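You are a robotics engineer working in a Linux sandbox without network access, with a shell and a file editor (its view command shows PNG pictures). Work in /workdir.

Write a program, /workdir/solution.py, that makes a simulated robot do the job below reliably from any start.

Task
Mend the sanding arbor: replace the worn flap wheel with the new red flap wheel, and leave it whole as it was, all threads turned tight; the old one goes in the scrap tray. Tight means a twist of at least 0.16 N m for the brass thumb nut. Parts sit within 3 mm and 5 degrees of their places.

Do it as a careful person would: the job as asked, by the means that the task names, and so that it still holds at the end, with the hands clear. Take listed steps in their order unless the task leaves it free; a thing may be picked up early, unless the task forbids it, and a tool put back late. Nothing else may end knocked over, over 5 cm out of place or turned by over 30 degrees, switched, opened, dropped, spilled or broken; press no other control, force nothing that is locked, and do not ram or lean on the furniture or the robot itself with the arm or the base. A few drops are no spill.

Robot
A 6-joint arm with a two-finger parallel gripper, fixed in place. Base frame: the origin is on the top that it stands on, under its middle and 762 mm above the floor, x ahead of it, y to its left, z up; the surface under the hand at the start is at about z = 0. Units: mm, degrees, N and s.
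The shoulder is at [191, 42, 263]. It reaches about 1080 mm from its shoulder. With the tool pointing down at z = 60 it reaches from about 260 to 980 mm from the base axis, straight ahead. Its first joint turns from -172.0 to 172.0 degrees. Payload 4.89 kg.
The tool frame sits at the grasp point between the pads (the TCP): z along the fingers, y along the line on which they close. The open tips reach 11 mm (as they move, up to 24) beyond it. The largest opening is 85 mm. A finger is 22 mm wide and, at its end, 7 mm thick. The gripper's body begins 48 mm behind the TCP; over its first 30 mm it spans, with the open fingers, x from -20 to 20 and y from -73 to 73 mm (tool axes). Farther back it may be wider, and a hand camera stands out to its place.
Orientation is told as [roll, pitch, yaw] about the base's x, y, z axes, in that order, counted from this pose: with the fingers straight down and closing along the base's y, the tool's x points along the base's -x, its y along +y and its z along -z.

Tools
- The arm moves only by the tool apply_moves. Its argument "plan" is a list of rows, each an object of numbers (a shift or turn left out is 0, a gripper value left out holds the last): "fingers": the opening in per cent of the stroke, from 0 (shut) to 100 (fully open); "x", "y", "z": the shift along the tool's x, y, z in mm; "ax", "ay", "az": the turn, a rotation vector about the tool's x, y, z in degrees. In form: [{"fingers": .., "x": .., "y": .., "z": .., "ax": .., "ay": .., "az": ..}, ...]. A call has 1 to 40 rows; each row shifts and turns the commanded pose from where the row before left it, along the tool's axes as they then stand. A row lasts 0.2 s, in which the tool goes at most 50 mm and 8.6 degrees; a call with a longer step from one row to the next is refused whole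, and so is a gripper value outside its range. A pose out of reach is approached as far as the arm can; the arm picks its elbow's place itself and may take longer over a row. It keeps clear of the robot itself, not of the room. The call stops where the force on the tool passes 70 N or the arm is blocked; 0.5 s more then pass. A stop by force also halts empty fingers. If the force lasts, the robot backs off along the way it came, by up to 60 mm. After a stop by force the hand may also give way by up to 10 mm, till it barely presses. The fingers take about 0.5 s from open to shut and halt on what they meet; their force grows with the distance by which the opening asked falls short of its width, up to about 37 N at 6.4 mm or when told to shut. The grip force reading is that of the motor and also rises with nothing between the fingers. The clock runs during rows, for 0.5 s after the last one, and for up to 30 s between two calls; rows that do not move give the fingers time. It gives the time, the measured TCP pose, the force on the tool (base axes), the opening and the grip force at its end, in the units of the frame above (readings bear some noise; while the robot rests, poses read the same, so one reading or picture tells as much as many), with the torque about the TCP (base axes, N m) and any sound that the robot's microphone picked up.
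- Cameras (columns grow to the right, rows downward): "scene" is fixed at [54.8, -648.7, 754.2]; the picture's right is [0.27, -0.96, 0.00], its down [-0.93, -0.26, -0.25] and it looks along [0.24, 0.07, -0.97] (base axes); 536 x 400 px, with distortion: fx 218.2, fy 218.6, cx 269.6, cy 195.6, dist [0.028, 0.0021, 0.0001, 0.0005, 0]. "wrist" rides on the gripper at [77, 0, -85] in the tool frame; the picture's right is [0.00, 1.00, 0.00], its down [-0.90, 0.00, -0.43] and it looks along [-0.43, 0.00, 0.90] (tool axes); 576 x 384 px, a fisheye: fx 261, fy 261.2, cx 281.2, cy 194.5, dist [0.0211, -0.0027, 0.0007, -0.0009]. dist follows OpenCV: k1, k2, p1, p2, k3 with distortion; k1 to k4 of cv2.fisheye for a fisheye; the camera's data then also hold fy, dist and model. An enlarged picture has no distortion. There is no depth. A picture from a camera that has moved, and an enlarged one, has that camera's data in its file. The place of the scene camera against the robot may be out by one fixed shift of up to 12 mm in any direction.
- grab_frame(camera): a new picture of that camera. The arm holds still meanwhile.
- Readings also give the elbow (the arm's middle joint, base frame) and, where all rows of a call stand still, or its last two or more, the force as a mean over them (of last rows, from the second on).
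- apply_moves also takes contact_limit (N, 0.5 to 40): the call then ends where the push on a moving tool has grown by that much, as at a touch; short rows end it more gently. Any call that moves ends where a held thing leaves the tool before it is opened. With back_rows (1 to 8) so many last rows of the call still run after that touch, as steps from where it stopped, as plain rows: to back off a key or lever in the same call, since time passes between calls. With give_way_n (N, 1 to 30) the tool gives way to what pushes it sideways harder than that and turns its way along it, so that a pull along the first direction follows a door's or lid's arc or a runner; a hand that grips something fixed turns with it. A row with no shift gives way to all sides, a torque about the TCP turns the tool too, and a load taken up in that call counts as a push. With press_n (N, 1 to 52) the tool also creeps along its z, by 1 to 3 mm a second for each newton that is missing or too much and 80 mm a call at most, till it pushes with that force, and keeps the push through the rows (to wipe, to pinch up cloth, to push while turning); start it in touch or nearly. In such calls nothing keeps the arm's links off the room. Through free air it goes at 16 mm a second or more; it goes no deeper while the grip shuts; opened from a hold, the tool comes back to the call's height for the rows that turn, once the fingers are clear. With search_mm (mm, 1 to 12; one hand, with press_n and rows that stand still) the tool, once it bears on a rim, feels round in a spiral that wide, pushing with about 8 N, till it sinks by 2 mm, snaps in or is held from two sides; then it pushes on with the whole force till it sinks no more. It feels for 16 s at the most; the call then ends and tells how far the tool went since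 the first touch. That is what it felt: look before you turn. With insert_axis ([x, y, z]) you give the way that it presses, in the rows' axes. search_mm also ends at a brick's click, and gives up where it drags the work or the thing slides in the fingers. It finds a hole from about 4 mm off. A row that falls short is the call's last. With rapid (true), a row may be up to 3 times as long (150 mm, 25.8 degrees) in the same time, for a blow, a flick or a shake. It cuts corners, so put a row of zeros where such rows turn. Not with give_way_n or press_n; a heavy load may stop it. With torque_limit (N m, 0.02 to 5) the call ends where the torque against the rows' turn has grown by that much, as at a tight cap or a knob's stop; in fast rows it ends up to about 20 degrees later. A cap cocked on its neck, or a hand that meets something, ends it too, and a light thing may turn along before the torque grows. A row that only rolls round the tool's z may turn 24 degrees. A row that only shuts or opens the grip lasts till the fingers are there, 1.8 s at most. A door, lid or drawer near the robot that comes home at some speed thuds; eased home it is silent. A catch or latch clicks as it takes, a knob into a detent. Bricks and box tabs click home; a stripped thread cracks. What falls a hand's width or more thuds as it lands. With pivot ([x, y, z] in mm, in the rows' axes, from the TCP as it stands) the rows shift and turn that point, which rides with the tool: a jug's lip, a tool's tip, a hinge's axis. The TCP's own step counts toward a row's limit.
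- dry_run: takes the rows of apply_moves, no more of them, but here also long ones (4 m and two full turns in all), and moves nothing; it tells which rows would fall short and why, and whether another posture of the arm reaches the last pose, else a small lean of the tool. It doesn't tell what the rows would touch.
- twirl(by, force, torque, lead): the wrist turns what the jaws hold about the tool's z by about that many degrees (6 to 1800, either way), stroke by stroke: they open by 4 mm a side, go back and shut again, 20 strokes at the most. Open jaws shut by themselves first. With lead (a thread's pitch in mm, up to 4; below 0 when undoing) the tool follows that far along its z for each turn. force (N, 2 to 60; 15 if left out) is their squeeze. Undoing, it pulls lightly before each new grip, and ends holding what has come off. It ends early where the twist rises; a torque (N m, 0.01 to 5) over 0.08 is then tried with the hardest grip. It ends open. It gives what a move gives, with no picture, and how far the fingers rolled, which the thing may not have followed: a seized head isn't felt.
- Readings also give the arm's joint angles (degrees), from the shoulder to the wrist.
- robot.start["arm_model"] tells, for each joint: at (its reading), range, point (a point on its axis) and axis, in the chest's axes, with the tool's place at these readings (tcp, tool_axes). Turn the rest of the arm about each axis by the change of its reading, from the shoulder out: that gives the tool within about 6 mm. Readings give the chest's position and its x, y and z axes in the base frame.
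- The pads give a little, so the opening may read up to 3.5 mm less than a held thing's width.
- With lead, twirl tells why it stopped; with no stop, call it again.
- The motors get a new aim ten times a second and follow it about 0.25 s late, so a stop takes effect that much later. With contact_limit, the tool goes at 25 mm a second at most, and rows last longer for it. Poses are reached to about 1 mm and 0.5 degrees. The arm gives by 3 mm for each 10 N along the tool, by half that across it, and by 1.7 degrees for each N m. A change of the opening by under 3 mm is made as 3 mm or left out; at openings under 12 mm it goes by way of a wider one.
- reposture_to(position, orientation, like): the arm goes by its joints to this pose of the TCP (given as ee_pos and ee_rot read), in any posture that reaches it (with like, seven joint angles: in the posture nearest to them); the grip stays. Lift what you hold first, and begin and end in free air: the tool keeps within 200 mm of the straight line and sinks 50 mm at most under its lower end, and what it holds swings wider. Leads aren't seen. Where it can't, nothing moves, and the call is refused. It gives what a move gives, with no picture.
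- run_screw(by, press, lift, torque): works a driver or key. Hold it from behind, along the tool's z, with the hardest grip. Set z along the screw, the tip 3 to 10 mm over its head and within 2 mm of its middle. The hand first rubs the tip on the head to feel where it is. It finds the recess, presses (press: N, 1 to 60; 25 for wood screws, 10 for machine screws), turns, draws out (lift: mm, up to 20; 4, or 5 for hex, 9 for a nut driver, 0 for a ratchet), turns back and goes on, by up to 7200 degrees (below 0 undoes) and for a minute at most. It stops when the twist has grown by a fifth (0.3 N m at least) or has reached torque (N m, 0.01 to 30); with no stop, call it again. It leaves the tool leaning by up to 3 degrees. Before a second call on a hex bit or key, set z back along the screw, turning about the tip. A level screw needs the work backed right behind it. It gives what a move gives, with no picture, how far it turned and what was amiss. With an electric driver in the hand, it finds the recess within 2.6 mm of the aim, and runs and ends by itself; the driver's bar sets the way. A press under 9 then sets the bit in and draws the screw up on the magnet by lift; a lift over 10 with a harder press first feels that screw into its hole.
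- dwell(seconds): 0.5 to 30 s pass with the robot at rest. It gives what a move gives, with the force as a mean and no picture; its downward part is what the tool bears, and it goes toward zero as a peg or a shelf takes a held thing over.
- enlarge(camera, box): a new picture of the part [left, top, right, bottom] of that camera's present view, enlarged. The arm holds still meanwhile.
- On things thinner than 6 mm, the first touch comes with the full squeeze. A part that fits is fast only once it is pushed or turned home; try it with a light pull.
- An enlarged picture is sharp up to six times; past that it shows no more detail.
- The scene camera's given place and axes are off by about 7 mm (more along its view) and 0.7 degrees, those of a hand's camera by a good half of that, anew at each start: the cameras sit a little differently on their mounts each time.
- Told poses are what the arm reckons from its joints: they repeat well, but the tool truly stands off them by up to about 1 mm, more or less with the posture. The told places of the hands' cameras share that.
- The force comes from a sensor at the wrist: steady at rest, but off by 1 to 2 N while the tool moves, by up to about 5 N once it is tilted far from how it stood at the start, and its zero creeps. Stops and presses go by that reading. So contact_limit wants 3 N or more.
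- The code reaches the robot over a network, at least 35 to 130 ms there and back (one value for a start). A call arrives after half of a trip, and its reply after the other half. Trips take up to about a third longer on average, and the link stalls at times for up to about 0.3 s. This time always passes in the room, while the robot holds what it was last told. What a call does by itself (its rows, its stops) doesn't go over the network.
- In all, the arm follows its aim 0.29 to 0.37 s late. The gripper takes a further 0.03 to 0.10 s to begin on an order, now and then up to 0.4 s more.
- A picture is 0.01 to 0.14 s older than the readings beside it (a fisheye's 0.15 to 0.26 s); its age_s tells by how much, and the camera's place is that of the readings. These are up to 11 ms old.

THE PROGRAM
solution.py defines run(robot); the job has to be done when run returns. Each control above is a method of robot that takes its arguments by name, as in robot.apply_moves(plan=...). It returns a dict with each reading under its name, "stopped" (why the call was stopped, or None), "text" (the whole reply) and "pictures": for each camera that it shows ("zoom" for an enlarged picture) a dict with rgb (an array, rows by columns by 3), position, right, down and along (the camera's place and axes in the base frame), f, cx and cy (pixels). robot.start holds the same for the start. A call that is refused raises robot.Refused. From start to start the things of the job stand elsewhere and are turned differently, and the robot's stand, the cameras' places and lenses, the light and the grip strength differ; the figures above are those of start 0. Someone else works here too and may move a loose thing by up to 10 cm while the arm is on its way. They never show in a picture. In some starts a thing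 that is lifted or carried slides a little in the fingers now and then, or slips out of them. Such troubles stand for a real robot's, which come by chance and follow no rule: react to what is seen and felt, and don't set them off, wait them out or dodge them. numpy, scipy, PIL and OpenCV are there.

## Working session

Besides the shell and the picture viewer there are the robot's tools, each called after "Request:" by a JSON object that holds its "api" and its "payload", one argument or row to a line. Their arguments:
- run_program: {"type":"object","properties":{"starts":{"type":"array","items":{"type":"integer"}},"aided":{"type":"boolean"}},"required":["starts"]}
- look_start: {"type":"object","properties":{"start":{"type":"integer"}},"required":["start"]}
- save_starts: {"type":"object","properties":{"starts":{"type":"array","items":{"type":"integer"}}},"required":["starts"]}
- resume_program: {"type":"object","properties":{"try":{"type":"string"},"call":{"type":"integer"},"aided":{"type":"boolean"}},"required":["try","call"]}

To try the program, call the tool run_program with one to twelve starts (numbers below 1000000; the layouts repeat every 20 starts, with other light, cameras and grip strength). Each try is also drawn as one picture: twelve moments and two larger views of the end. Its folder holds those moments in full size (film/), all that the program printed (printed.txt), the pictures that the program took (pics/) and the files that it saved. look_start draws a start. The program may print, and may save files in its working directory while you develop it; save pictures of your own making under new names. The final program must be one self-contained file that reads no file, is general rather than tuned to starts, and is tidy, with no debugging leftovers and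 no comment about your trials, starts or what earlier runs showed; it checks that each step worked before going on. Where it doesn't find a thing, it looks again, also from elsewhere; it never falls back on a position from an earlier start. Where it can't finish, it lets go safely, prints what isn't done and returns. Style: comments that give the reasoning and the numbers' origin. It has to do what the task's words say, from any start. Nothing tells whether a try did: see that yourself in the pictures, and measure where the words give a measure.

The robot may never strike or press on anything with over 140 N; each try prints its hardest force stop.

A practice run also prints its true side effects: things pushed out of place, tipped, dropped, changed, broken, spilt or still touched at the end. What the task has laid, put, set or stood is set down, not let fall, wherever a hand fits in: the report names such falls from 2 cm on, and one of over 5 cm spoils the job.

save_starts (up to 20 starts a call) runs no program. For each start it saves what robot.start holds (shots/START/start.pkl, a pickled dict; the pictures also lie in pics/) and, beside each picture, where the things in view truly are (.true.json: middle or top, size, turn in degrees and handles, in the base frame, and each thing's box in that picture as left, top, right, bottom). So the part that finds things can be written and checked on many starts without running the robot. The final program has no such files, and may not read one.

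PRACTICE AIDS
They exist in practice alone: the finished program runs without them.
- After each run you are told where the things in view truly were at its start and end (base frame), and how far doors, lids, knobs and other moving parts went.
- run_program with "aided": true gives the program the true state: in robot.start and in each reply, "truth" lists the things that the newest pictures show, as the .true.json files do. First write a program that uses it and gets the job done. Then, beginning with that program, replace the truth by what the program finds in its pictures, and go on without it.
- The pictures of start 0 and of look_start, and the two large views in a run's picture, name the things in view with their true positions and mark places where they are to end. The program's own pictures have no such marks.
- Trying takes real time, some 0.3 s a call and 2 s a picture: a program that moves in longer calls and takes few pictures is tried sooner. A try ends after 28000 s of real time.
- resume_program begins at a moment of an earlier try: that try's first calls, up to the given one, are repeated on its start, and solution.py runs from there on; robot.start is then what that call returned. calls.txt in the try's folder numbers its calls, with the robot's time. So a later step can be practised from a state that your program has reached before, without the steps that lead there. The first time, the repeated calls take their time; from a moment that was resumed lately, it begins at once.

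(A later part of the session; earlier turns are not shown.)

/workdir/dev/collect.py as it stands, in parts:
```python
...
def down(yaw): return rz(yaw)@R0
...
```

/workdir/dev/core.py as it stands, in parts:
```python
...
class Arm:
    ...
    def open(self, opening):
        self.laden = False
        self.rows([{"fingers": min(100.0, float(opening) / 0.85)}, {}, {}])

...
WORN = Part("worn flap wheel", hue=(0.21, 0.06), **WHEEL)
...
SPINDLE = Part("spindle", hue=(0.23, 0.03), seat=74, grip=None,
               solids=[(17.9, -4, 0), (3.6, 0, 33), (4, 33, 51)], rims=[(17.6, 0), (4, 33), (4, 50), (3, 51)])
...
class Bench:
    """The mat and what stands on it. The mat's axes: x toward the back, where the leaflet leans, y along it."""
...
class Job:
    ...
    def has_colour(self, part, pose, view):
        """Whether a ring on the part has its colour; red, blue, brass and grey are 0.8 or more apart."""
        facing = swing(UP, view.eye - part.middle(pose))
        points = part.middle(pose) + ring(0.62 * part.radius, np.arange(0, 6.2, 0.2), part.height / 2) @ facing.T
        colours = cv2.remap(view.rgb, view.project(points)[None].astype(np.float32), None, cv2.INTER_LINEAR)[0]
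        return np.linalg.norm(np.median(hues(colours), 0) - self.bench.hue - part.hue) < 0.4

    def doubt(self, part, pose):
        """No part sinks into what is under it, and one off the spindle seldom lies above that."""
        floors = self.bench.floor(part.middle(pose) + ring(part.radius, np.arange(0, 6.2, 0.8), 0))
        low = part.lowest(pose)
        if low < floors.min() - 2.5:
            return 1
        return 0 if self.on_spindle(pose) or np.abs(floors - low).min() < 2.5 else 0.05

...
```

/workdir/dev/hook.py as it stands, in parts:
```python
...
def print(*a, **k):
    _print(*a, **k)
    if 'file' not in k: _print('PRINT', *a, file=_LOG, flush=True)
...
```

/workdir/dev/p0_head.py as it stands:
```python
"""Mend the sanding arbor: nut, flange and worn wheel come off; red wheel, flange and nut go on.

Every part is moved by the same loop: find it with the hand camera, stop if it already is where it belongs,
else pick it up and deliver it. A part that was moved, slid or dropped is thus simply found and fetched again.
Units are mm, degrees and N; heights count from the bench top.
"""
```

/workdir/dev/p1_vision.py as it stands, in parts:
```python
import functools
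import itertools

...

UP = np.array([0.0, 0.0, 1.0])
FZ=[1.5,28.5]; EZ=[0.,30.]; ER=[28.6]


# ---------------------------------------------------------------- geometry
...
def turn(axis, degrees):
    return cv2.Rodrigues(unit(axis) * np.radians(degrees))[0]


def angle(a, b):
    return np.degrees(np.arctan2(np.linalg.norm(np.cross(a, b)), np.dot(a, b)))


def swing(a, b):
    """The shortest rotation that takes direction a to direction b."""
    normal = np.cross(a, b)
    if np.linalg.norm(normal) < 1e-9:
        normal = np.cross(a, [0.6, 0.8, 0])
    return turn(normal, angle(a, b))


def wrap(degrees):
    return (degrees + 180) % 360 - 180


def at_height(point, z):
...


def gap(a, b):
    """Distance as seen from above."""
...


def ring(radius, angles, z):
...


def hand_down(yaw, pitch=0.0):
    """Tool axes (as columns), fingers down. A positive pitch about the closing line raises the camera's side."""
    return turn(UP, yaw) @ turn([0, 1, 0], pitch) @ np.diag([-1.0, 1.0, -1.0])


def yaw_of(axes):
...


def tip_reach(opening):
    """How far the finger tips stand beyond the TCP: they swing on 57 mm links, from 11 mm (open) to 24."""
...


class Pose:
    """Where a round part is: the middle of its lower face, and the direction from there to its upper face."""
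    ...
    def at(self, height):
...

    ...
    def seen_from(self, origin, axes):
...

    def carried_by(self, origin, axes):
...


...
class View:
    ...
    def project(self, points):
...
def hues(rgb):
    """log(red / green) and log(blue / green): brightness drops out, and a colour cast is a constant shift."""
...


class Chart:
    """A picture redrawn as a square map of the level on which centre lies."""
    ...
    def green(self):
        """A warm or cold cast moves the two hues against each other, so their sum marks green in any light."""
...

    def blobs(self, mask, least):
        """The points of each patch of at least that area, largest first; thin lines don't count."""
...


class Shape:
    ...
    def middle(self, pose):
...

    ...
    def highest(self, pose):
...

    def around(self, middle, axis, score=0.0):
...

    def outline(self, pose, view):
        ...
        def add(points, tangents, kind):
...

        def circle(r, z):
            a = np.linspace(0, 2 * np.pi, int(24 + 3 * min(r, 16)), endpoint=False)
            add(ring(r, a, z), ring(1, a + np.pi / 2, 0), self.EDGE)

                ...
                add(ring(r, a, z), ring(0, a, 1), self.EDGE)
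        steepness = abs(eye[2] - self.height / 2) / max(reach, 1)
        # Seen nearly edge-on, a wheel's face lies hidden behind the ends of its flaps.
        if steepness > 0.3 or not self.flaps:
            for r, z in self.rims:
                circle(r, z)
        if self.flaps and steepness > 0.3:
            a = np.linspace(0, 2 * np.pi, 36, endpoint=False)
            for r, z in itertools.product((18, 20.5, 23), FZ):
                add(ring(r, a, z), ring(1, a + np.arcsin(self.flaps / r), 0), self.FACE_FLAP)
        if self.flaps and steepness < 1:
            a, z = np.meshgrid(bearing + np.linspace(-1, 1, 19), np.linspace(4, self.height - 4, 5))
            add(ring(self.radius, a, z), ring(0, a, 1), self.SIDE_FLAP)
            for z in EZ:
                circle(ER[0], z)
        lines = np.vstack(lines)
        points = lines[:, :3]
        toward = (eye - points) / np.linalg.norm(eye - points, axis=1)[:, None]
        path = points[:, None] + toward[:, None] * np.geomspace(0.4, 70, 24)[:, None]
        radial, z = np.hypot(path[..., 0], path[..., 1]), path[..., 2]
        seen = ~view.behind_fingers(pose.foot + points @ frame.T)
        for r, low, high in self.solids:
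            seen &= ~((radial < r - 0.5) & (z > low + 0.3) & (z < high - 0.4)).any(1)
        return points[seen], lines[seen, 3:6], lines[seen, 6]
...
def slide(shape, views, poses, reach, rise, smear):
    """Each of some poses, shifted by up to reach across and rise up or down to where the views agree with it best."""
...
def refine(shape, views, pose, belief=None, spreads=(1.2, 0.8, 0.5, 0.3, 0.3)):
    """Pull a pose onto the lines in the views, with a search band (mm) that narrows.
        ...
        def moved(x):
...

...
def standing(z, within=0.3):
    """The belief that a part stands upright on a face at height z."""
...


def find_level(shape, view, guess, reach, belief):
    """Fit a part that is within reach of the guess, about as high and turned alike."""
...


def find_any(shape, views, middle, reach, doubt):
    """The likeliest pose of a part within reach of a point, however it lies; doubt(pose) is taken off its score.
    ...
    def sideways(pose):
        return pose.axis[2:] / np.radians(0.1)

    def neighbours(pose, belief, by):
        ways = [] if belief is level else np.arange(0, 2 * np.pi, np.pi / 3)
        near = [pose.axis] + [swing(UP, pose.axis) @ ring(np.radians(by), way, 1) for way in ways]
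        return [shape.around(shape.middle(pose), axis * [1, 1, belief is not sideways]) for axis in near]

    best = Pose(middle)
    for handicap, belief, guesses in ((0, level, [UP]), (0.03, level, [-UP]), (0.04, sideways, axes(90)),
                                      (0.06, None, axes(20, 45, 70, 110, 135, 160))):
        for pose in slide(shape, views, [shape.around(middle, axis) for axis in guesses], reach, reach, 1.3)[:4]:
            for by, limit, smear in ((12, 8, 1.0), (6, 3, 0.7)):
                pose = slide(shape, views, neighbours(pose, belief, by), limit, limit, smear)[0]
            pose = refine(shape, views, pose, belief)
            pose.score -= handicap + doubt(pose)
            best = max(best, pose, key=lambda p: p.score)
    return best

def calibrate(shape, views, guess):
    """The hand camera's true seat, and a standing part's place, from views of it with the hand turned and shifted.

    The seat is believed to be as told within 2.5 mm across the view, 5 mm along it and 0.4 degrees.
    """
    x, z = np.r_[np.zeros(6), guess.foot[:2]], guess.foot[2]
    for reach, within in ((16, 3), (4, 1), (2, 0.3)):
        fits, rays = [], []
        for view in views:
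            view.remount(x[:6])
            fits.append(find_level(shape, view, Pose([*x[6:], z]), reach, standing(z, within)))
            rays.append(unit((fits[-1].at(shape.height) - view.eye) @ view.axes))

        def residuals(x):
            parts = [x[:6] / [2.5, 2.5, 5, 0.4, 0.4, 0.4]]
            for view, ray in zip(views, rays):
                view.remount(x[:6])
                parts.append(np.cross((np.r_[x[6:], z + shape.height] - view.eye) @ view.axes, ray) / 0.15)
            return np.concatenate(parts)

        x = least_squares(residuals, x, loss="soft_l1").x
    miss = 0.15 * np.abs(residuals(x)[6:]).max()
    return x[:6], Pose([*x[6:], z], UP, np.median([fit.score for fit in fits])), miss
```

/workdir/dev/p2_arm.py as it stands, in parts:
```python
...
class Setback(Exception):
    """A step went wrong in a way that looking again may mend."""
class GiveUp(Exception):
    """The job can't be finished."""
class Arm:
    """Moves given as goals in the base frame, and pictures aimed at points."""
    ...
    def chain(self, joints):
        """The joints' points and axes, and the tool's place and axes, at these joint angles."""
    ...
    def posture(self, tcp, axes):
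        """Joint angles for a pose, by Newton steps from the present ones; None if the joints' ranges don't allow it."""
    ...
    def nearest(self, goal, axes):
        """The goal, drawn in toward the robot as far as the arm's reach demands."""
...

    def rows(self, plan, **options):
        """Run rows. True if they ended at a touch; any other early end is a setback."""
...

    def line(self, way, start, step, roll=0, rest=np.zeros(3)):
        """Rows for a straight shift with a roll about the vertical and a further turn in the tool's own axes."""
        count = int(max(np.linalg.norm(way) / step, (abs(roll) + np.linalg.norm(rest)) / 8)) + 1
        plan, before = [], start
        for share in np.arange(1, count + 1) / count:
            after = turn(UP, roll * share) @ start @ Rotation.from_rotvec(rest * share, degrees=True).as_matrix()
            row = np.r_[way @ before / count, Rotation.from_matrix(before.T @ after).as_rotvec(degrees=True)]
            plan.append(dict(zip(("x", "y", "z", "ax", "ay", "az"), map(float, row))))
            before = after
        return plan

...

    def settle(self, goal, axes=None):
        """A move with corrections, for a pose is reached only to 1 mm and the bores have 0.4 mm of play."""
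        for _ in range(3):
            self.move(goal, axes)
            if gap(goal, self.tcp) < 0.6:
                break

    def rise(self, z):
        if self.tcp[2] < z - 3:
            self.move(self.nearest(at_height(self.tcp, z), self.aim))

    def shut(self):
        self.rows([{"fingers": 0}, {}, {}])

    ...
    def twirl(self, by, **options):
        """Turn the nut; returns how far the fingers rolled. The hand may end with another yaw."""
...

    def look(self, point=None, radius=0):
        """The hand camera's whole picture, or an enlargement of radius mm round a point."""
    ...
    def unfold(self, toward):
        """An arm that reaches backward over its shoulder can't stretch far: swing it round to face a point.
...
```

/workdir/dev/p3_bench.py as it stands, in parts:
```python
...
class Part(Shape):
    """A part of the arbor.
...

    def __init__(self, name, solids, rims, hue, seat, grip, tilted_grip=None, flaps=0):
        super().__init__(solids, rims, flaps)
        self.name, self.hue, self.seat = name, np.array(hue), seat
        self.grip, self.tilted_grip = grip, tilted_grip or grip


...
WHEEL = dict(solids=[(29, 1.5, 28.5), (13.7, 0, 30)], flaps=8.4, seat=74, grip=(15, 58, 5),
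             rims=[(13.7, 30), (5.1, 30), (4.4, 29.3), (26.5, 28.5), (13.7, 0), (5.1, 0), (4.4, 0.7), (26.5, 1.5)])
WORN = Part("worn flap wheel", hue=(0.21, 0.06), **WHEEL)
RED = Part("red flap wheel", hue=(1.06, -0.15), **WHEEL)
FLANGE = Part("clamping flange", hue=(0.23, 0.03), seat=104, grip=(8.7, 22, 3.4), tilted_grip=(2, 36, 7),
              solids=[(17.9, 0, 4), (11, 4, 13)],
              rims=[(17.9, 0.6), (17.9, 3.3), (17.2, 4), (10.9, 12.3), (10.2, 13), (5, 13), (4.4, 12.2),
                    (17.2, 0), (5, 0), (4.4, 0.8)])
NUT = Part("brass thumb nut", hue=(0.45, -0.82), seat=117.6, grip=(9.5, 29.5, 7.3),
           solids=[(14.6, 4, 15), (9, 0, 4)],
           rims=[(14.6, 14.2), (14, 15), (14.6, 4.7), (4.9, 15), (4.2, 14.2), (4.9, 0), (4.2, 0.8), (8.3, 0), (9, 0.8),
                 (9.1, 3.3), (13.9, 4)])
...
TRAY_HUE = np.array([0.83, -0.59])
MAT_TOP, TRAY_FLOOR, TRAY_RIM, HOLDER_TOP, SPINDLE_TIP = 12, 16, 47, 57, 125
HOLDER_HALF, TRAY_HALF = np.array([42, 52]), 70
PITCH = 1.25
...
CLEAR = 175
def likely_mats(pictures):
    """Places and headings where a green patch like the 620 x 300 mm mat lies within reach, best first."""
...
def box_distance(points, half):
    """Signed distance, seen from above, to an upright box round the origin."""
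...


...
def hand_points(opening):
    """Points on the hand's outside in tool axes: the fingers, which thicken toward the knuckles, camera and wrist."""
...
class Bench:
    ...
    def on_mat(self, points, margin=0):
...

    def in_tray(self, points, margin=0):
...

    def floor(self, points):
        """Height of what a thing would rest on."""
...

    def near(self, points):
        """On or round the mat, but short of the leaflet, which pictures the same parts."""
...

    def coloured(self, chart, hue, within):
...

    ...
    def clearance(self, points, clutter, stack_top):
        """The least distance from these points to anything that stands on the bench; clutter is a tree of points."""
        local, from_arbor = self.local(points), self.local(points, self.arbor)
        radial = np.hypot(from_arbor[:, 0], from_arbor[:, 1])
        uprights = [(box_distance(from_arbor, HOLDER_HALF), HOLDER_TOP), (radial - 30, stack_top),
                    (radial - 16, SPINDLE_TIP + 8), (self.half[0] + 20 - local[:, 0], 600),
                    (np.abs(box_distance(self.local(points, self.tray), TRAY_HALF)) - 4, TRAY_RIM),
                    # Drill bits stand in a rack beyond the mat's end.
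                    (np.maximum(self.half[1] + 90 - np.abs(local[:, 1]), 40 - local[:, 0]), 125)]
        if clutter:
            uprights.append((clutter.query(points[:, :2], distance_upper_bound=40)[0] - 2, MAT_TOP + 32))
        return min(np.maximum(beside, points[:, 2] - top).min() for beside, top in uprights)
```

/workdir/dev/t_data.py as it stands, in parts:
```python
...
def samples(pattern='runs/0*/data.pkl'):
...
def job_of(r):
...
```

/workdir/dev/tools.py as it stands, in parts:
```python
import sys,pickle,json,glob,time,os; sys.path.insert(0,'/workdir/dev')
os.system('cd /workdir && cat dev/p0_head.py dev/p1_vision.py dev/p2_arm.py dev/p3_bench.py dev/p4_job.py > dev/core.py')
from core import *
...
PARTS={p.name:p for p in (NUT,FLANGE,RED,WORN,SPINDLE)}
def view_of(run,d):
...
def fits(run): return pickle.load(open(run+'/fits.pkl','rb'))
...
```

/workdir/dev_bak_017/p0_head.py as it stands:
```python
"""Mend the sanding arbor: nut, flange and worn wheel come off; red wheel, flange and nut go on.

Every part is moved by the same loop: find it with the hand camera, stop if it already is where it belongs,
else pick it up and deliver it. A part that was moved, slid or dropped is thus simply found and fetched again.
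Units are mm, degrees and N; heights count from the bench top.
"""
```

```bash
cd /workdir && python - <<'EOF'
p='dev/p1_vision.py'; s=open(p).read()
s=s.replace("\nFZ=[1.5,28.5]; EZ=[0.,30.]; ER=[28.6]","")
s=s.replace("itertools.product((18, 20.5, 23), FZ)","itertools.product((18, 20.5, 23), (0.7, self.height - 0.7))")
s=s.replace("""            for z in EZ:
                circle(ER[0], z)
""","""            for z in (0.3, self.height - 0.3):
                circle(self.radius - 0.4, z)
""")
open(p,'w').write(s)
EOF
cat > dev/t_neg.py <<'EOF'
import sys; sys.path.insert(0,'/workdir/dev')
from t_data import *
def bench_from(truth):
    T={}
    for t in truth: T.setdefault(t['name'],t)
    return T
def negs():
    out=[]
    for run in sorted(glob.glob('runs/016*')):
        F=[r for r in fits(run) if r['who'].startswith('inspect')]
        T={}
        for r in F:
            for d in r['views']:
                for t in d['truth']:
                    if 'centre' in t: T[t['name']]=t
            if len({'flap wheel board','scrap tray','arbor holder'}-set(T)): continue
            out.append((run,r,dict(T)))
    return out
def one(a):
    run,r,T=a; part=PARTS[r['part']]; t=T[part.name]
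    b=Bench(np.array(T['flap wheel board']['centre']),T['flap wheel board']['yaw']+90); b.tray=np.array(T['scrap tray']['centre'])*[1,1,0]; b.arbor=np.array(T['arbor holder']['centre'])*[1,1,0]
    j=Job.__new__(Job); j.bench=b; j.stack=[SPINDLE,WORN]; j.where={}
    vs=[view_of(run,d) for d in r['views']]
    ch=Chart(vs[0],b.arbor+12*UP,300,2); g=ch.green(); b.hue=np.median(ch.hue[g],0) if g.sum()>50 else np.array([-.2,-.2])
    p=find_any(part,vs,r['guess'],35,lambda p:j.doubt(part,p))
    d=np.linalg.norm(part.middle(p)-t['centre']); dg=np.linalg.norm(r['guess']-t['centre'])
    return (d<4,p.score,f"{run[5:]} {r['views'][0]['n']} {part.name[:6]} guess off {dg:.0f} fit off {d:.0f} t{p.tilt:.0f}/{t['tilt']} z{part.middle(p)[2]:.0f} score {p.score:.2f} c{sum(j.has_colour(part,p,v) for v in vs)}")
if __name__=='__main__':
    with mp.Pool(2) as P: R=P.map(one,negs(),1)
    print('TRUE'); [print(r[2]) for r in sorted(r for r in R if r[0])]
    print('FALSE',sum(not r[0] for r in R)); [print(r[2]) for r in sorted((r for r in R if not r[0]),reverse=True)[:22]]
EOF
time python dev/t_neg.py
```

```text
TRUE
016_start28 89 worn f guess off 14 fit off 4 t0/90 z42 score 0.00 c2
016_start30 69 brass  guess off 10 fit off 2 t90/94 z28 score 0.22 c2
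016_start30 51 brass  guess off 9 fit off 2 t90/94 z28 score 0.23 c2
016_start30 45 brass  guess off 9 fit off 2 t90/94 z28 score 0.24 c2
016_start30 63 brass  guess off 8 fit off 2 t90/94 z28 score 0.24 c2
016_start20 170 worn f guess off 27 fit off 1 t93/90 z41 score 0.25 c2
016_start30 57 brass  guess off 11 fit off 2 t90/94 z28 score 0.25 c2
016_start20 146 worn f guess off 24 fit off 2 t88/90 z41 score 0.28 c2
016_start28 107 worn f guess off 17 fit off 1 t90/90 z40 score 0.31 c2
016_start28 125 worn f guess off 16 fit off 1 t90/90 z40 score 0.36 c2
016_start28 131 worn f guess off 14 fit off 1 t90/90 z40 score 0.39 c2
016_start23 147 worn f guess off 2 fit off 1 t0/0 z88 score 0.46 c2
016_start20 69 worn f guess off 1 fit off 1 t0/0 z89 score 0.47 c2
016_start23 242 red fl guess off 1 fit off 1 t0/0 z89 score 0.47 c2
016_start23 168 worn f guess off 26 fit off 1 t0/0 z67 score 0.49 c2
016_start23 189 worn f guess off 7 fit off 2 t0/0 z31 score 0.50 c2
016_start28 67 worn f guess off 1 fit off 1 t0/0 z88 score 0.51 c2
016_start23 336 clampi guess off 50 fit off 1 t0/0 z19 score 0.52 c2
016_start23 195 red fl guess off 4 fit off 1 t0/0 z27 score 0.52 c2
016_start21 39 brass  guess off 7 fit off 2 t0/0 z21 score 0.53 c2
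016_start20 44 brass  guess off 3 fit off 1 t180/180 z19 score 0.54 c2
016_start23 143 clampi guess off 44 fit off 1 t0/0 z18 score 0.55 c2
016_start23 62 brass  guess off 1 fit off 1 t0/0 z19 score 0.56 c2
016_start30 19 brass  guess off 1 fit off 1 t0/0 z125 score 0.56 c2
016_start23 312 clampi guess off 39 fit off 2 t0/0 z18 score 0.56 c2
016_start20 38 brass  guess off 32 fit off 2 t180/180 z19 score 0.56 c2
016_start23 294 clampi guess off 3 fit off 1 t0/0 z18 score 0.56 c2
016_start20 20 brass  guess off 1 fit off 1 t0/0 z125 score 0.57 c2
016_start23 19 brass  guess off 1 fit off 1 t0/0 z125 score 0.57 c2
016_start23 56 brass  guess off 2 fit off 1 t0/0 z19 score 0.57 c2
016_start23 119 clampi guess off 5 fit off 1 t0/0 z18 score 0.58 c2
016_start23 246 clampi guess off 3 fit off 1 t0/0 z18 score 0.58 c2
016_start23 219 red fl guess off 4 fit off 1 t0/0 z15 score 0.58 c2
016_start23 91 clampi guess off 9 fit off 1 t0/0 z18 score 0.58 c2
016_start23 308 clampi guess off 6 fit off 1 t0/0 z19 score 0.58 c2
016_start23 38 brass  guess off 14 fit off 1 t0/0 z132 score 0.58 c2
016_start23 280 clampi guess off 4 fit off 1 t0/0 z18 score 0.59 c2
016_start23 266 clampi guess off 5 fit off 1 t0/0 z18 score 0.59 c2
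016_start20 48 clampi guess off 1 fit off 1 t0/0 z111 score 0.60 c2
016_start23 129 clampi guess off 2 fit off 1 t0/0 z18 score 0.60 c2
016_start21 19 brass  guess off 1 fit off 2 t0/0 z127 score 0.60 c2
016_start23 66 clampi guess off 3 fit off 1 t0/0 z111 score 0.60 c2
016_start38 37 brass  guess off 49 fit off 1 t0/0 z19 score 0.61 c2
016_start38 19 brass  guess off 0 fit off 1 t0/0 z125 score 0.61 c2
016_start21 43 clampi guess off 1 fit off 1 t0/0 z112 score 0.62 c2
016_start28 20 brass  guess off 0 fit off 0 t0/0 z125 score 0.62 c2
016_start38 62 clampi guess off 30 fit off 0 t40/40 z120 score 0.63 c2
016_start20 65 clampi guess off 1 fit off 1 t0/0 z19 score 0.64 c2
016_start28 48 clampi guess off 1 fit off 1 t0/0 z110 score 0.64 c2
016_start38 41 clampi guess off 1 fit off 0 t0/0 z111 score 0.65 c2
016_start28 63 clampi guess off 1 fit off 1 t0/0 z18 score 0.65 c2
016_start28 44 brass  guess off 2 fit off 1 t0/0 z19 score 0.67 c2
FALSE 185
016_start28 217 worn f guess off 47 fit off 8 t90/90 z48 score 0.23 c2
016_start30 89 brass  guess off 290 fit off 274 t0/94 z103 score 0.22 c0
016_start23 115 clampi guess off 97 fit off 109 t0/0 z64 score 0.21 c2
016_start28 38 brass  guess off 110 fit off 126 t0/0 z99 score 0.20 c0
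016_start38 142 clampi guess off 69 fit off 55 t128/40 z72 score 0.18 c2
016_start23 332 clampi guess off 67 fit off 6 t174/0 z18 score 0.18 c2
016_start20 94 worn f guess off 54 fit off 14 t90/90 z48 score 0.17 c2
016_start21 58 clampi guess off 240 fit off 270 t90/180 z74 score 0.17 c2
016_start28 213 worn f guess off 73 fit off 28 t90/90 z64 score 0.16 c2
016_start30 39 brass  guess off 229 fit off 271 t0/94 z104 score 0.16 c0
016_start38 182 clampi guess off 46 fit off 60 t129/40 z68 score 0.16 c2
016_start38 122 clampi guess off 224 fit off 251 t90/40 z18 score 0.16 c2
016_start21 88 clampi guess off 282 fit off 272 t90/180 z74 score 0.16 c2
016_start23 368 clampi guess off 126 fit off 117 t117/0 z74 score 0.15 c0
016_start38 86 clampi guess off 69 fit off 47 t0/40 z90 score 0.15 c2
016_start23 284 clampi guess off 101 fit off 110 t126/0 z71 score 0.14 c0
016_start23 274 clampi guess off 179 fit off 182 t90/0 z17 score 0.14 c2
016_start38 76 clampi guess off 117 fit off 123 t0/40 z21 score 0.13 c0
016_start20 90 worn f guess off 15 fit off 16 t99/90 z43 score 0.13 c2
016_start20 182 worn f guess off 127 fit off 141 t59/90 z49 score 0.13 c2
016_start21 128 clampi guess off 288 fit off 275 t90/180 z77 score 0.13 c2
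016_start23 109 clampi guess off 179 fit off 181 t90/0 z19 score 0.12 c2
real	6m53.253s
user	13m34.384s
sys	0m4.577s
```

```bash
cd /workdir && python - <<'EOF'
p='dev/p1_vision.py'; s=open(p).read()
old=s[s.index("    best = Pose(middle)\n    for handicap"):s.index("def calibrate(")]
new='''    def judged(pose, belief, handicap):
        pose = refine(shape, views, pose, belief)
        pose.score -= handicap + doubt(pose)
        return pose

    found = []
    for handicap, belief, guesses in ((0, level, [UP]), (0.02, level, [-UP]), (0.03, sideways, axes(90)),
                                      (0.05, None, axes(20, 45, 70, 110, 135, 160))):
        if belief is not level and max(pose.score for pose in found) > CLEARLY:
            break
        for pose in slide(shape, views, [shape.around(middle, axis) for axis in guesses], reach, reach, 1.3)[:4]:
            for by, limit, smear in ((12, 8, 1.0), (6, 3, 0.7)):
                pose = slide(shape, views, neighbours(pose, belief, by), limit, limit, smear)[0]
            found.append(judged(pose, belief, handicap))
    best = max(found, key=lambda pose: pose.score)
    return max(best, judged(best, None, 0.05), key=lambda pose: pose.score)


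'''
s=s.replace(old,new)
s=s.replace('''UP = np.array([0.0, 0.0, 1.0])
''','''UP = np.array([0.0, 0.0, 1.0])
# Shares of a fitted outline that lie on the picture's lines. Chance fits on other things reach a quarter or so.
FAINTLY, SEEN, CLEARLY = 0.1, 0.27, 0.42
''')
open(p,'w').write(s)

p='dev/p2_arm.py'; s=open(p).read()
old=s[s.index("    def line(self"):s.index("    def settle(self")]
new='''    @staticmethod
    def line(way, start, end, roll, step, sweep):
        """Rows for a straight shift, during which the axes go from start to end by this roll about the vertical."""
        rest = Rotation.from_matrix((turn(UP, roll) @ start).T @ end).as_rotvec(degrees=True)
        count = int(max(np.linalg.norm(way) / step, (abs(roll) + np.linalg.norm(rest)) / sweep)) + 1
        plan, before = [], start
        for share in np.arange(1, count + 1) / count:
            after = turn(UP, roll * share) @ start @ Rotation.from_rotvec(rest * share, degrees=True).as_matrix()
            row = np.r_[way @ before / count, Rotation.from_matrix(before.T @ after).as_rotvec(degrees=True)]
            plan.append(dict(zip(("x", "y", "z", "ax", "ay", "az"), map(float, row))))
            before = after
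        return plan

    def route(self, goal, axes, over, step, sweep=8):
        """Rows to a pose: straight, or with over, up to that height, across and down."""
        def raised(point, turned):
            stops = [(self.nearest(at_height(point, over), turned), turned)] if point[2] < over - 3 else []
            # A pitched hand that swung round would leave the arm's reach, so it goes across upright.
            if over and angle(turned[:, 2], -UP) > 15:
                upright = hand_down(yaw_of(turned))
                stops.append((self.nearest(at_height(point, max(point[2], over)), upright), upright))
            return stops

        plan, here, turned, joints = [], self.tcp, self.axes, self.joints
        for there, aim in raised(here, turned) + raised(goal, axes)[::-1] + [(goal, axes)]:
            roll, after = wrap(yaw_of(aim) - yaw_of(turned)), self.posture(there, aim)
            if after is not None:
                # Roll the way round that the last joint allows.
                if max(angle(aim[:, 2], -UP), angle(turned[:, 2], -UP)) <= 15:
                    roll += 360 * round((joints[6] + after[0] - joints[0] - roll - after[6]) / 360)
                joints = after
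            # The arm follows 0.3 s late: a row at rest keeps it from cutting the corner.
            plan += self.line(there - here, turned, aim, roll, step, sweep) + [{}]
            here, turned = there, aim
        return plan

    def can(self, goal, axes, over=0):
        """Whether the robot itself finds a way clear; its own mast isn't in the arm's model."""
        try:
            plan = [row for row in self.route(goal, axes, over, 150, 25) if row]
            return "fall short" not in self.robot.dry_run(plan=plan)["text"]
        except Setback:
            return False

    def move(self, goal, axes=None, step=45, opening=None, over=0, **options):
        """Go to a pose. True if the move ended at a touch."""
        axes = self.aim if axes is None else axes
        plan = self.route(goal, axes, over, step)
        if opening is not None:
            plan[0]["fingers"] = min(100.0, float(opening) / 0.85)
        # Two rows at rest at the end make the force a mean, and the next picture isn't stale.
        self.aim, touched = axes, self.rows(plan + [{}], **options)
        if not touched and (np.linalg.norm(goal - self.tcp) > 8 or np.linalg.norm(axes - self.axes) > 0.15):
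            self.aim = self.axes
            raise Setback("the hand didn't get to its goal")
        return touched

'''
s=s.replace(old,new)
old=s[s.index("    def rise(self"):s.index("    def shut(self")]
new='''    def rise(self, z):
        if self.tcp[2] < z - 3:
            self.move(self.nearest(at_height(self.tcp, z), self.axes), self.axes)

'''
s=s.replace(old,new)
open(p,'w').write(s)

p='dev/p3_bench.py'; s=open(p).read()
s=s.replace('''    def __init__(self, name, solids, rims, hue, seat, grip, tilted_grip=None, flaps=0):
        super().__init__(solids, rims, flaps)
        self.name, self.hue, self.seat = name, np.array(hue), seat
        self.grip, self.tilted_grip = grip, tilted_grip or grip
''','''    def __init__(self, name, solids, rims, hue, seat, grip, tilted_grip=None, flaps=0, either_way=False):
        super().__init__(solids, rims, flaps)
        self.name, self.hue, self.seat, self.either_way = name, np.array(hue), seat, either_way
        self.grip, self.tilted_grip = grip, tilted_grip or grip

    def upright_pitch(self, axis):
        """The hand's pitch that stands the part upright, given its axis in the tool's axes."""
        pitch = np.degrees(np.arctan2(axis[0], -axis[2]))
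        return (pitch + 75) % 180 - 75 if self.either_way else pitch

    def off_upright(self, pose):
        return min(pose.tilt, 180 - pose.tilt) if self.either_way else pose.tilt
''')
s=s.replace('WORN = Part("worn flap wheel", hue=(0.21, 0.06), **WHEEL)','WORN = Part("worn flap wheel", hue=(0.21, 0.06), either_way=True, **WHEEL)')
old=s[s.index("        uprights = ["):s.index("        if clutter:")]
new='''        uprights = [(box_distance(from_arbor, HOLDER_HALF), HOLDER_TOP), (radial - 30, stack_top),
                    (radial - 16, SPINDLE_TIP + 8),
                    (np.abs(box_distance(self.local(points, self.tray), TRAY_HALF)) - 4, TRAY_RIM),
                    # The leaflet, 287 mm high, leans back on the wall; drill bits stand beyond the mat's end.
                    (self.half[0] + 15 + 0.4 * np.minimum(points[:, 2], 287) - local[:, 0], 1000),
                    (np.maximum(self.half[1] + 90 - np.abs(local[:, 1]), 40 - local[:, 0]), 125)]
'''
s=s.replace(old,new)
open(p,'w').write(s)
EOF
cat > dev/p4_job.py <<'EOF'


# ---------------------------------------------------------------- the job

# How far the hand can pitch at the mat's level: one way the camera meets the mat, the other way the wrist does.
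PITCHES = -40, 72
# Places for pictures of the whole mat: the hand's shift toward the back and along the mat, and its roll.
SURVEYS = (-50, 0, 0), (-30, 0, 180), (-100, 150, 0), (-100, -150, 0), (-200, 0, 0)
# Where the camera goes for a close look, in the mat's axes and per mm of its height: about 25 degrees aslant.
SLANTS = (-0.15, 0.45), (-0.15, -0.45), (-0.55, 0), (-0.5, 0.4), (-0.5, -0.4), (0.5, 0), (0.4, 0.4), (0.4, -0.4)


class Job:
    def __init__(self, robot):
        self.robot, self.arm, self.bench = robot, Arm(robot), None
        self.where, self.fallen = {}, set()
        self.stack = [SPINDLE, WORN, FLANGE, NUT]
        self.held = self.in_hand = self.overview = None
        self.first_views, self.blocked_yaws = [], []

    # ------------------------------------------------------------ the bench

    def travel(self, goal, axes=None, **options):
        """Up, across and down: at travel height nothing on the mat is in the way."""
        axes = hand_down(self.bench.yaw) if axes is None else axes
        goal = self.arm.nearest(goal, axes)
        if not self.arm.can(goal, axes, CLEAR):
            raise Setback("the robot is in its own way")
        self.arm.move(goal, axes, over=CLEAR, **options)

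    def survey(self, place=SURVEYS[0]):
        """A picture of the whole mat. From 330 mm the camera spans it and the fingers hide only what lies behind."""
        back, along, roll = place
        self.travel(self.bench.place(back, along, 330), hand_down(self.bench.yaw + roll),
                    opening=None if self.arm.laden else 85)
        self.overview = self.arm.look()
        return self.overview

    def surveys(self, places=SURVEYS):
        """Views from further places, for what the first one hides or shows in glare."""
        for place in places:
            try:
                yield self.survey(place)
            except Setback:
                if self.held and not self.arm.laden:
                    raise

    def find_bench(self):
        """Find the mat in the first pictures, then measure it and the tray from above."""
        arm, pictures = self.arm, list(self.robot.start["pictures"].values())
        for _ in range(4):
            for middle, heading in likely_mats(pictures):
                try:
                    arm.unfold(middle)
                    self.bench = Bench(middle, heading)
                    if self.measure_bench():
                        return
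                except (Setback, self.robot.Refused) as trouble:
                    print(f"{trouble}; looking again")
            arm.move(arm.nearest(at_height(arm.tcp, 370), hand_down(0)), hand_down(yaw_of(arm.axes) + 120))
            pictures = [self.robot.grab_frame(camera=name)["pictures"][name] for name in ("scene", "wrist")]
        raise GiveUp("the mat with the tray wasn't found")

    def measure_bench(self):
        for _ in range(4):
            view, guess = next(self.surveys(), None) or self.arm.look(), self.bench
            chart = Chart(view, at_height(guess.middle, MAT_TOP), 500, 3)
            patches = chart.blobs(chart.green(), 30000)
            if not patches:
                return False
            middle, sides, heading = cv2.minAreaRect(patches[0][:, :2].astype(np.float32))
            bench = self.bench = Bench(at_height(middle, 0), heading + 90 * (sides[0] > sides[1]), np.sort(sides) / 2)
            if gap(bench.middle, guess.middle) > 30 or abs(wrap(bench.yaw - guess.yaw)) > 10:
                continue
            bench.hue = np.median(chart.hue[chart.green() & bench.on_mat(chart.points)], 0)
            return self.tray_in(view) or any(map(self.tray_in, self.surveys(SURVEYS[1:])))
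        return False

    def tray_in(self, view):
        """Whether the view shows the orange tray; its place is noted."""
        chart = Chart(view, at_height(self.bench.middle, (MAT_TOP + TRAY_RIM) / 2), 500, 3)
        for patch in chart.blobs(self.bench.coloured(chart, TRAY_HUE, 0.24), 6000):
            middle, sides, _ = cv2.minAreaRect(patch[:, :2].astype(np.float32))
            if np.abs(np.array(sides) - 2 * TRAY_HALF).max() < 40:
                self.bench.tray = at_height(middle, 0)
                return True
        return False

    def find_tray(self):
        if not any(map(self.tray_in, self.surveys())):
            raise Setback("the tray doesn't show")

    def find_arbor(self):
        """Find the brass nut on the arbor, and use it to learn how the camera truly sits on the hand."""
        arm, bench = self.arm, self.bench
        for view in self.surveys(SURVEYS * 2):
            chart = Chart(view, at_height(bench.middle, NUT.seat + NUT.height), 400, 2)
            for patch in chart.blobs(bench.coloured(chart, NUT.hue, 0.38) & bench.on_mat(chart.points), 200)[:3]:
                guess = Pose(at_height(patch.mean(0), NUT.seat))
                guess = find_level(NUT, arm.look(guess.at(NUT.height), 50), guess, 15, standing(NUT.seat, 3))
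                if guess.score < SEEN:
                    continue
                guess = Pose(at_height(guess.foot, NUT.seat))
                views = self.views_round(guess.at(NUT.height))
                mount, pose, miss = calibrate(NUT, views, guess)
                if len(views) > 4 and pose.score > CLEARLY and miss < 0.8:
                    arm.mount, bench.arbor = mount, at_height(pose.foot, 0)
                    self.where = {part: Pose(at_height(pose.foot, part.seat)) for part in self.stack}
                    self.first_views = list(self.surveys(SURVEYS[1::-1]))
                    return
                break
        raise GiveUp("the arbor with its brass nut wasn't found")

    def views_round(self, point):
        """Views for calibration. Far and near, steep and slanting ones tell the camera's tilt from its shift,
        those from both sides tell its roll, and the half turn tells all these from the point's own place."""
        views = []
        for roll, *offset in ((0, 0, 100, 130), (0, 0, -100, 130), (0, 0, 0, 130), (0, 60, 0, 45), (0, 0, 0, 45),
                              (180, 0, 0, 45), (180, 0, 0, 130)):
            axes = hand_down(self.bench.yaw + roll)
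            with contextlib.suppress(Setback):
                self.travel(point - axes @ offset, axes)
                views.append(self.arm.look(point, 30))
        return views

    # ------------------------------------------------------------ finding a part

    def stack_top(self):
        """Height of the broad top of what is on the arbor: a wheel, or the spindle's collar."""
        return FLANGE.seat if {WORN, RED} & set(self.stack) else SPINDLE.seat

    def on_spindle(self, pose):
        return gap(pose.foot, self.bench.arbor) < 5 and pose.foot[2] > HOLDER_TOP + 10 and abs(pose.axis[2]) > 0.94

    def has_colour(self, part, pose, view):
        """Whether a ring on the part has its colour; red, blue, brass and grey are 0.8 or more apart."""
        facing = swing(UP, view.eye - part.middle(pose))
        points = part.middle(pose) + circle(0.62 * part.radius, 30, part.height / 2) @ facing.T
        colours = cv2.remap(view.rgb, view.project(points)[None].astype(np.float32), None, cv2.INTER_LINEAR)[0]
        return np.linalg.norm(np.median(hues(colours), 0) - self.bench.hue - part.hue) < 0.4

    def floors(self, part, pose):
        return self.bench.floor(part.middle(pose) + circle(0.9 * part.radius, 8))

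    def doubt(self, part, pose):
        """No part sinks into what is under it, and one off the spindle seldom lies above that."""
        above = part.lowest(pose) - self.floors(part, pose)
        if above.max() < -3:
            return -0.03 * (above.max() + 3)
        return 0 if self.on_spindle(pose) or np.abs(above).min() <= 3 else 0.04

    def close_look(self, part, middle, views):
        """Add a slanting view of a point: some 40 degrees from the views so far, and not hidden by the arbor."""
        arm, bench, height = self.arm, self.bench, CLEAR + 15
        rise, options = height - arm.eye[2] - middle[2], []
        for count, slant in enumerate(SLANTS):
            axes = hand_down(bench.yaw + 180 * (slant[0] > 0))
            x, y, _ = bench.local(middle - axes @ arm.eye) + rise * np.r_[slant, 0]
            spot = arm.nearest(bench.place(min(x, bench.half[0] - 60), y, height), axes)
            sight = spot + axes @ arm.eye - middle
            merit = min([angle(sight, view.eye - middle) for view in views] + [42]) - 1.5 * count
            if gap(middle, bench.arbor) > 15:
                line = middle + np.linspace(25 / rise, 0.6, 12)[:, None] * sight
                merit -= max(part.radius - bench.clearance(line, None, self.stack_top()), 0)
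            options.append((merit - 0.01 * gap(spot, arm.tcp), spot, axes))
        for _, spot, axes in sorted(options, key=lambda option: -option[0]):
            with contextlib.suppress(Setback):
                self.travel(spot, axes, opening=85)
                return views.append(arm.look(middle, part.radius + 35))
        raise Setback("no view of that place")

    def inspect(self, part, middle):
        """The likeliest pose of the part near a point, from two views, or from four where two leave doubt."""
        views = []
        for reach in (35, 20):
            for _ in range(2):
                self.close_look(part, middle, views)
            pose = find_any(part, views, middle, reach, lambda pose: self.doubt(part, pose))
            pose.score *= any(self.has_colour(part, pose, view) for view in views)
            middle = part.middle(pose)
            if not FAINTLY < pose.score < CLEARLY:
                break
        return pose

    def landing(self, part, points):
        """The first of some ever lower points at which the part's middle could rest, on the arbor or beside it."""
        off = np.linalg.norm((points - self.bench.arbor)[:, :2], axis=1)
        tops = np.select([off < 12, off < 33], [max(part.seat, self.stack_top()), self.stack_top()],
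                         self.bench.floor(points))
        return points[np.argmax(points[:, 2] < np.maximum(tops + 0.6 * part.height, points[-1, 2] + 1))]

    def below(self, part, spot):
        return self.landing(part, at_height(spot, 0) + np.arange(150, 0, -2)[:, None] * UP)

    def candidates(self, part, view):
        """Spots of the part's colour. Grey shows poorly, so for that, in a view taken before, spots that changed."""
        bench, mounted = self.bench, part in self.stack
        level = at_height(bench.middle, (part.seat if mounted else MAT_TOP) + 0.7 * part.height)
        chart = Chart(view, level, 600, 2)
        mask = bench.coloured(chart, part.hue, 0.3 if part in (RED, NUT) else 0.13)
        for first in self.first_views:
            if part not in (RED, NUT) and gap(view.eye, first.eye) < 5:
                ratio = np.log((chart.rgb + 12.0) / (Chart(first, level, 600, 2).rgb + 12.0))
                changed = np.linalg.norm(ratio - np.median(ratio[chart.seen], 0), axis=-1) > 0.25
                mask = changed & bench.near(chart.points) & ~bench.coloured(chart, 0, 0.12)
        spots = [patch.mean(0) for patch in chart.blobs(mask, 0.5 * part.radius ** 2)]
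        if not mounted:
            shares = (np.arange(150, 0, -2)[:, None] - view.eye[2]) / (level[2] - view.eye[2])
            spots = [self.landing(part, view.eye + shares * (spot - view.eye)) for spot in spots]
        others = [other.middle(pose) for other, pose in self.where.items() if other is not part]
        last = self.where[part].foot if part in self.where else bench.middle
        return sorted(spots, key=lambda spot: gap(spot, last) + 300 * any(gap(spot, other) < 20 for other in others))

    def guesses(self, part):
        """Where the part last was, then wherever it seems to show, then all round its last place."""
        last = part.middle(self.where[part]) if part in self.where else self.bench.middle
        tried = [last] if part in self.where else []
        yield from list(tried)
        for view in self.surveys():
            fresh = [spot for spot in self.candidates(part, view)
                     if all(np.linalg.norm(spot - other) > 22 for other in tried)][:3]
            tried += fresh
            yield from fresh
        for spot in last + np.vstack([circle(55, 6), circle(110, 12)]):
            if self.bench.near(spot):
                yield self.below(part, spot)

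    def locate(self, part):
        """The part's pose. If it is on the arbor, that also tells where the arbor now stands.

        The search runs twice, as the part may be moved meanwhile; the second time, a poorer fit will do.
        """
        for enough in (SEEN, 0.75 * SEEN):
            for guess in self.guesses(part):
                with contextlib.suppress(Setback):
                    pose = self.inspect(part, guess)
                    if pose.score > enough:
                        if part in self.stack and pose.tilt < 3 and abs(pose.foot[2] - part.seat) < 3:
                            self.bench.arbor = at_height(pose.foot, 0)
                        self.where[part] = self.rested(part, pose)
                        return self.where[part]
        raise GiveUp(f"the {part.name} wasn't found")

    def rested(self, part, pose):
        """A part that rests on a known face has that face's height, which beats what the pictures give."""
        levels = np.array([part.seat]) if self.on_spindle(pose) else self.floors(part, pose)
        errors = levels - part.lowest(pose)
        error = errors[np.abs(errors).argmin()]
        return Pose(pose.foot + UP * error * (abs(error) < 3.5 or errors.min() > 0), pose.axis, pose.score)

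    def confirm(self, part, pose, reach):
        """The pose, corrected by a look from where the hand is; its height and tilt are kept."""
        view = self.arm.look(part.middle(pose), part.radius + 14)

        def belief(trial):
            return np.r_[np.degrees(trial.axis - pose.axis), trial.foot[2] - pose.foot[2]] / 0.3

        seen = find_level(part, view, pose, reach, belief)
        if seen.score < self.enough(pose):
            raise Setback(f"the {part.name} is no longer where it was")
        return seen

    @staticmethod
    def enough(pose):
        """The score that a single look must reach; a part on its side shows fewer lines."""
        return SEEN if abs(pose.axis[2]) > 0.7 else 0.6 * SEEN

    def measure_in_hand(self):
        """Where the held part is in the tool's axes; it may have slid since the last look."""
        arm, part, last = self.arm, self.held, self.in_hand
        guess = last.carried_by(arm.tcp, arm.axes)
        view = arm.look(part.middle(guess), part.radius + 12)

        def belief(pose):
            # The pads centre the part and square it; along and about them it is free to slide.
            local = pose.seen_from(arm.tcp, arm.axes)
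            shift = part.middle(local) - part.middle(last)
            return np.r_[shift[0] / 4, part.middle(local)[1] / 0.7, shift[2] / 1.2,
                         np.degrees(local.axis - last.axis) / [4, 1.5, 4]]

        pose = find_level(part, view, guess, 10, belief)
        if pose.score < self.enough(last):
            raise Setback(f"the {part.name} doesn't sit in the fingers as it should")
        self.in_hand = pose.seen_from(arm.tcp, arm.axes)

    # ------------------------------------------------------------ picking up and setting down

    def clutter(self, part, view, centre, half):
        """A tree of the points that other things cover: those that the view shows on the mat, and the known parts."""
        points = self.bench.clutter(view, centre, half)
        if part is not self.held:
            points = points[np.linalg.norm((points - centre)[:, :2], axis=1) > part.radius + 9]
        known = [other.middle(pose) + circle(other.radius, 24) for other, pose in self.where.items()
                 if other is not part and other not in self.stack]
        return cKDTree(np.vstack([points, *known])[:, :2])

    def room(self, tcp, axes, opening, clutter):
        """The hand's clearance in a pose, up to the 12 mm that are enough."""
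        points = tcp + hand_points(round(opening)) @ axes.T
        if (points[:, 2] - MAT_TOP * self.bench.on_mat(points)).min() < -0.5:
            return -1000
        return min(self.bench.clearance(points, clutter, self.stack_top()), 12)

    def choose(self, options):
        """The best of some (merit, tcp, axes) that the arm can come down to; its wrist's links are 60 mm in radius."""
        arm = self.arm
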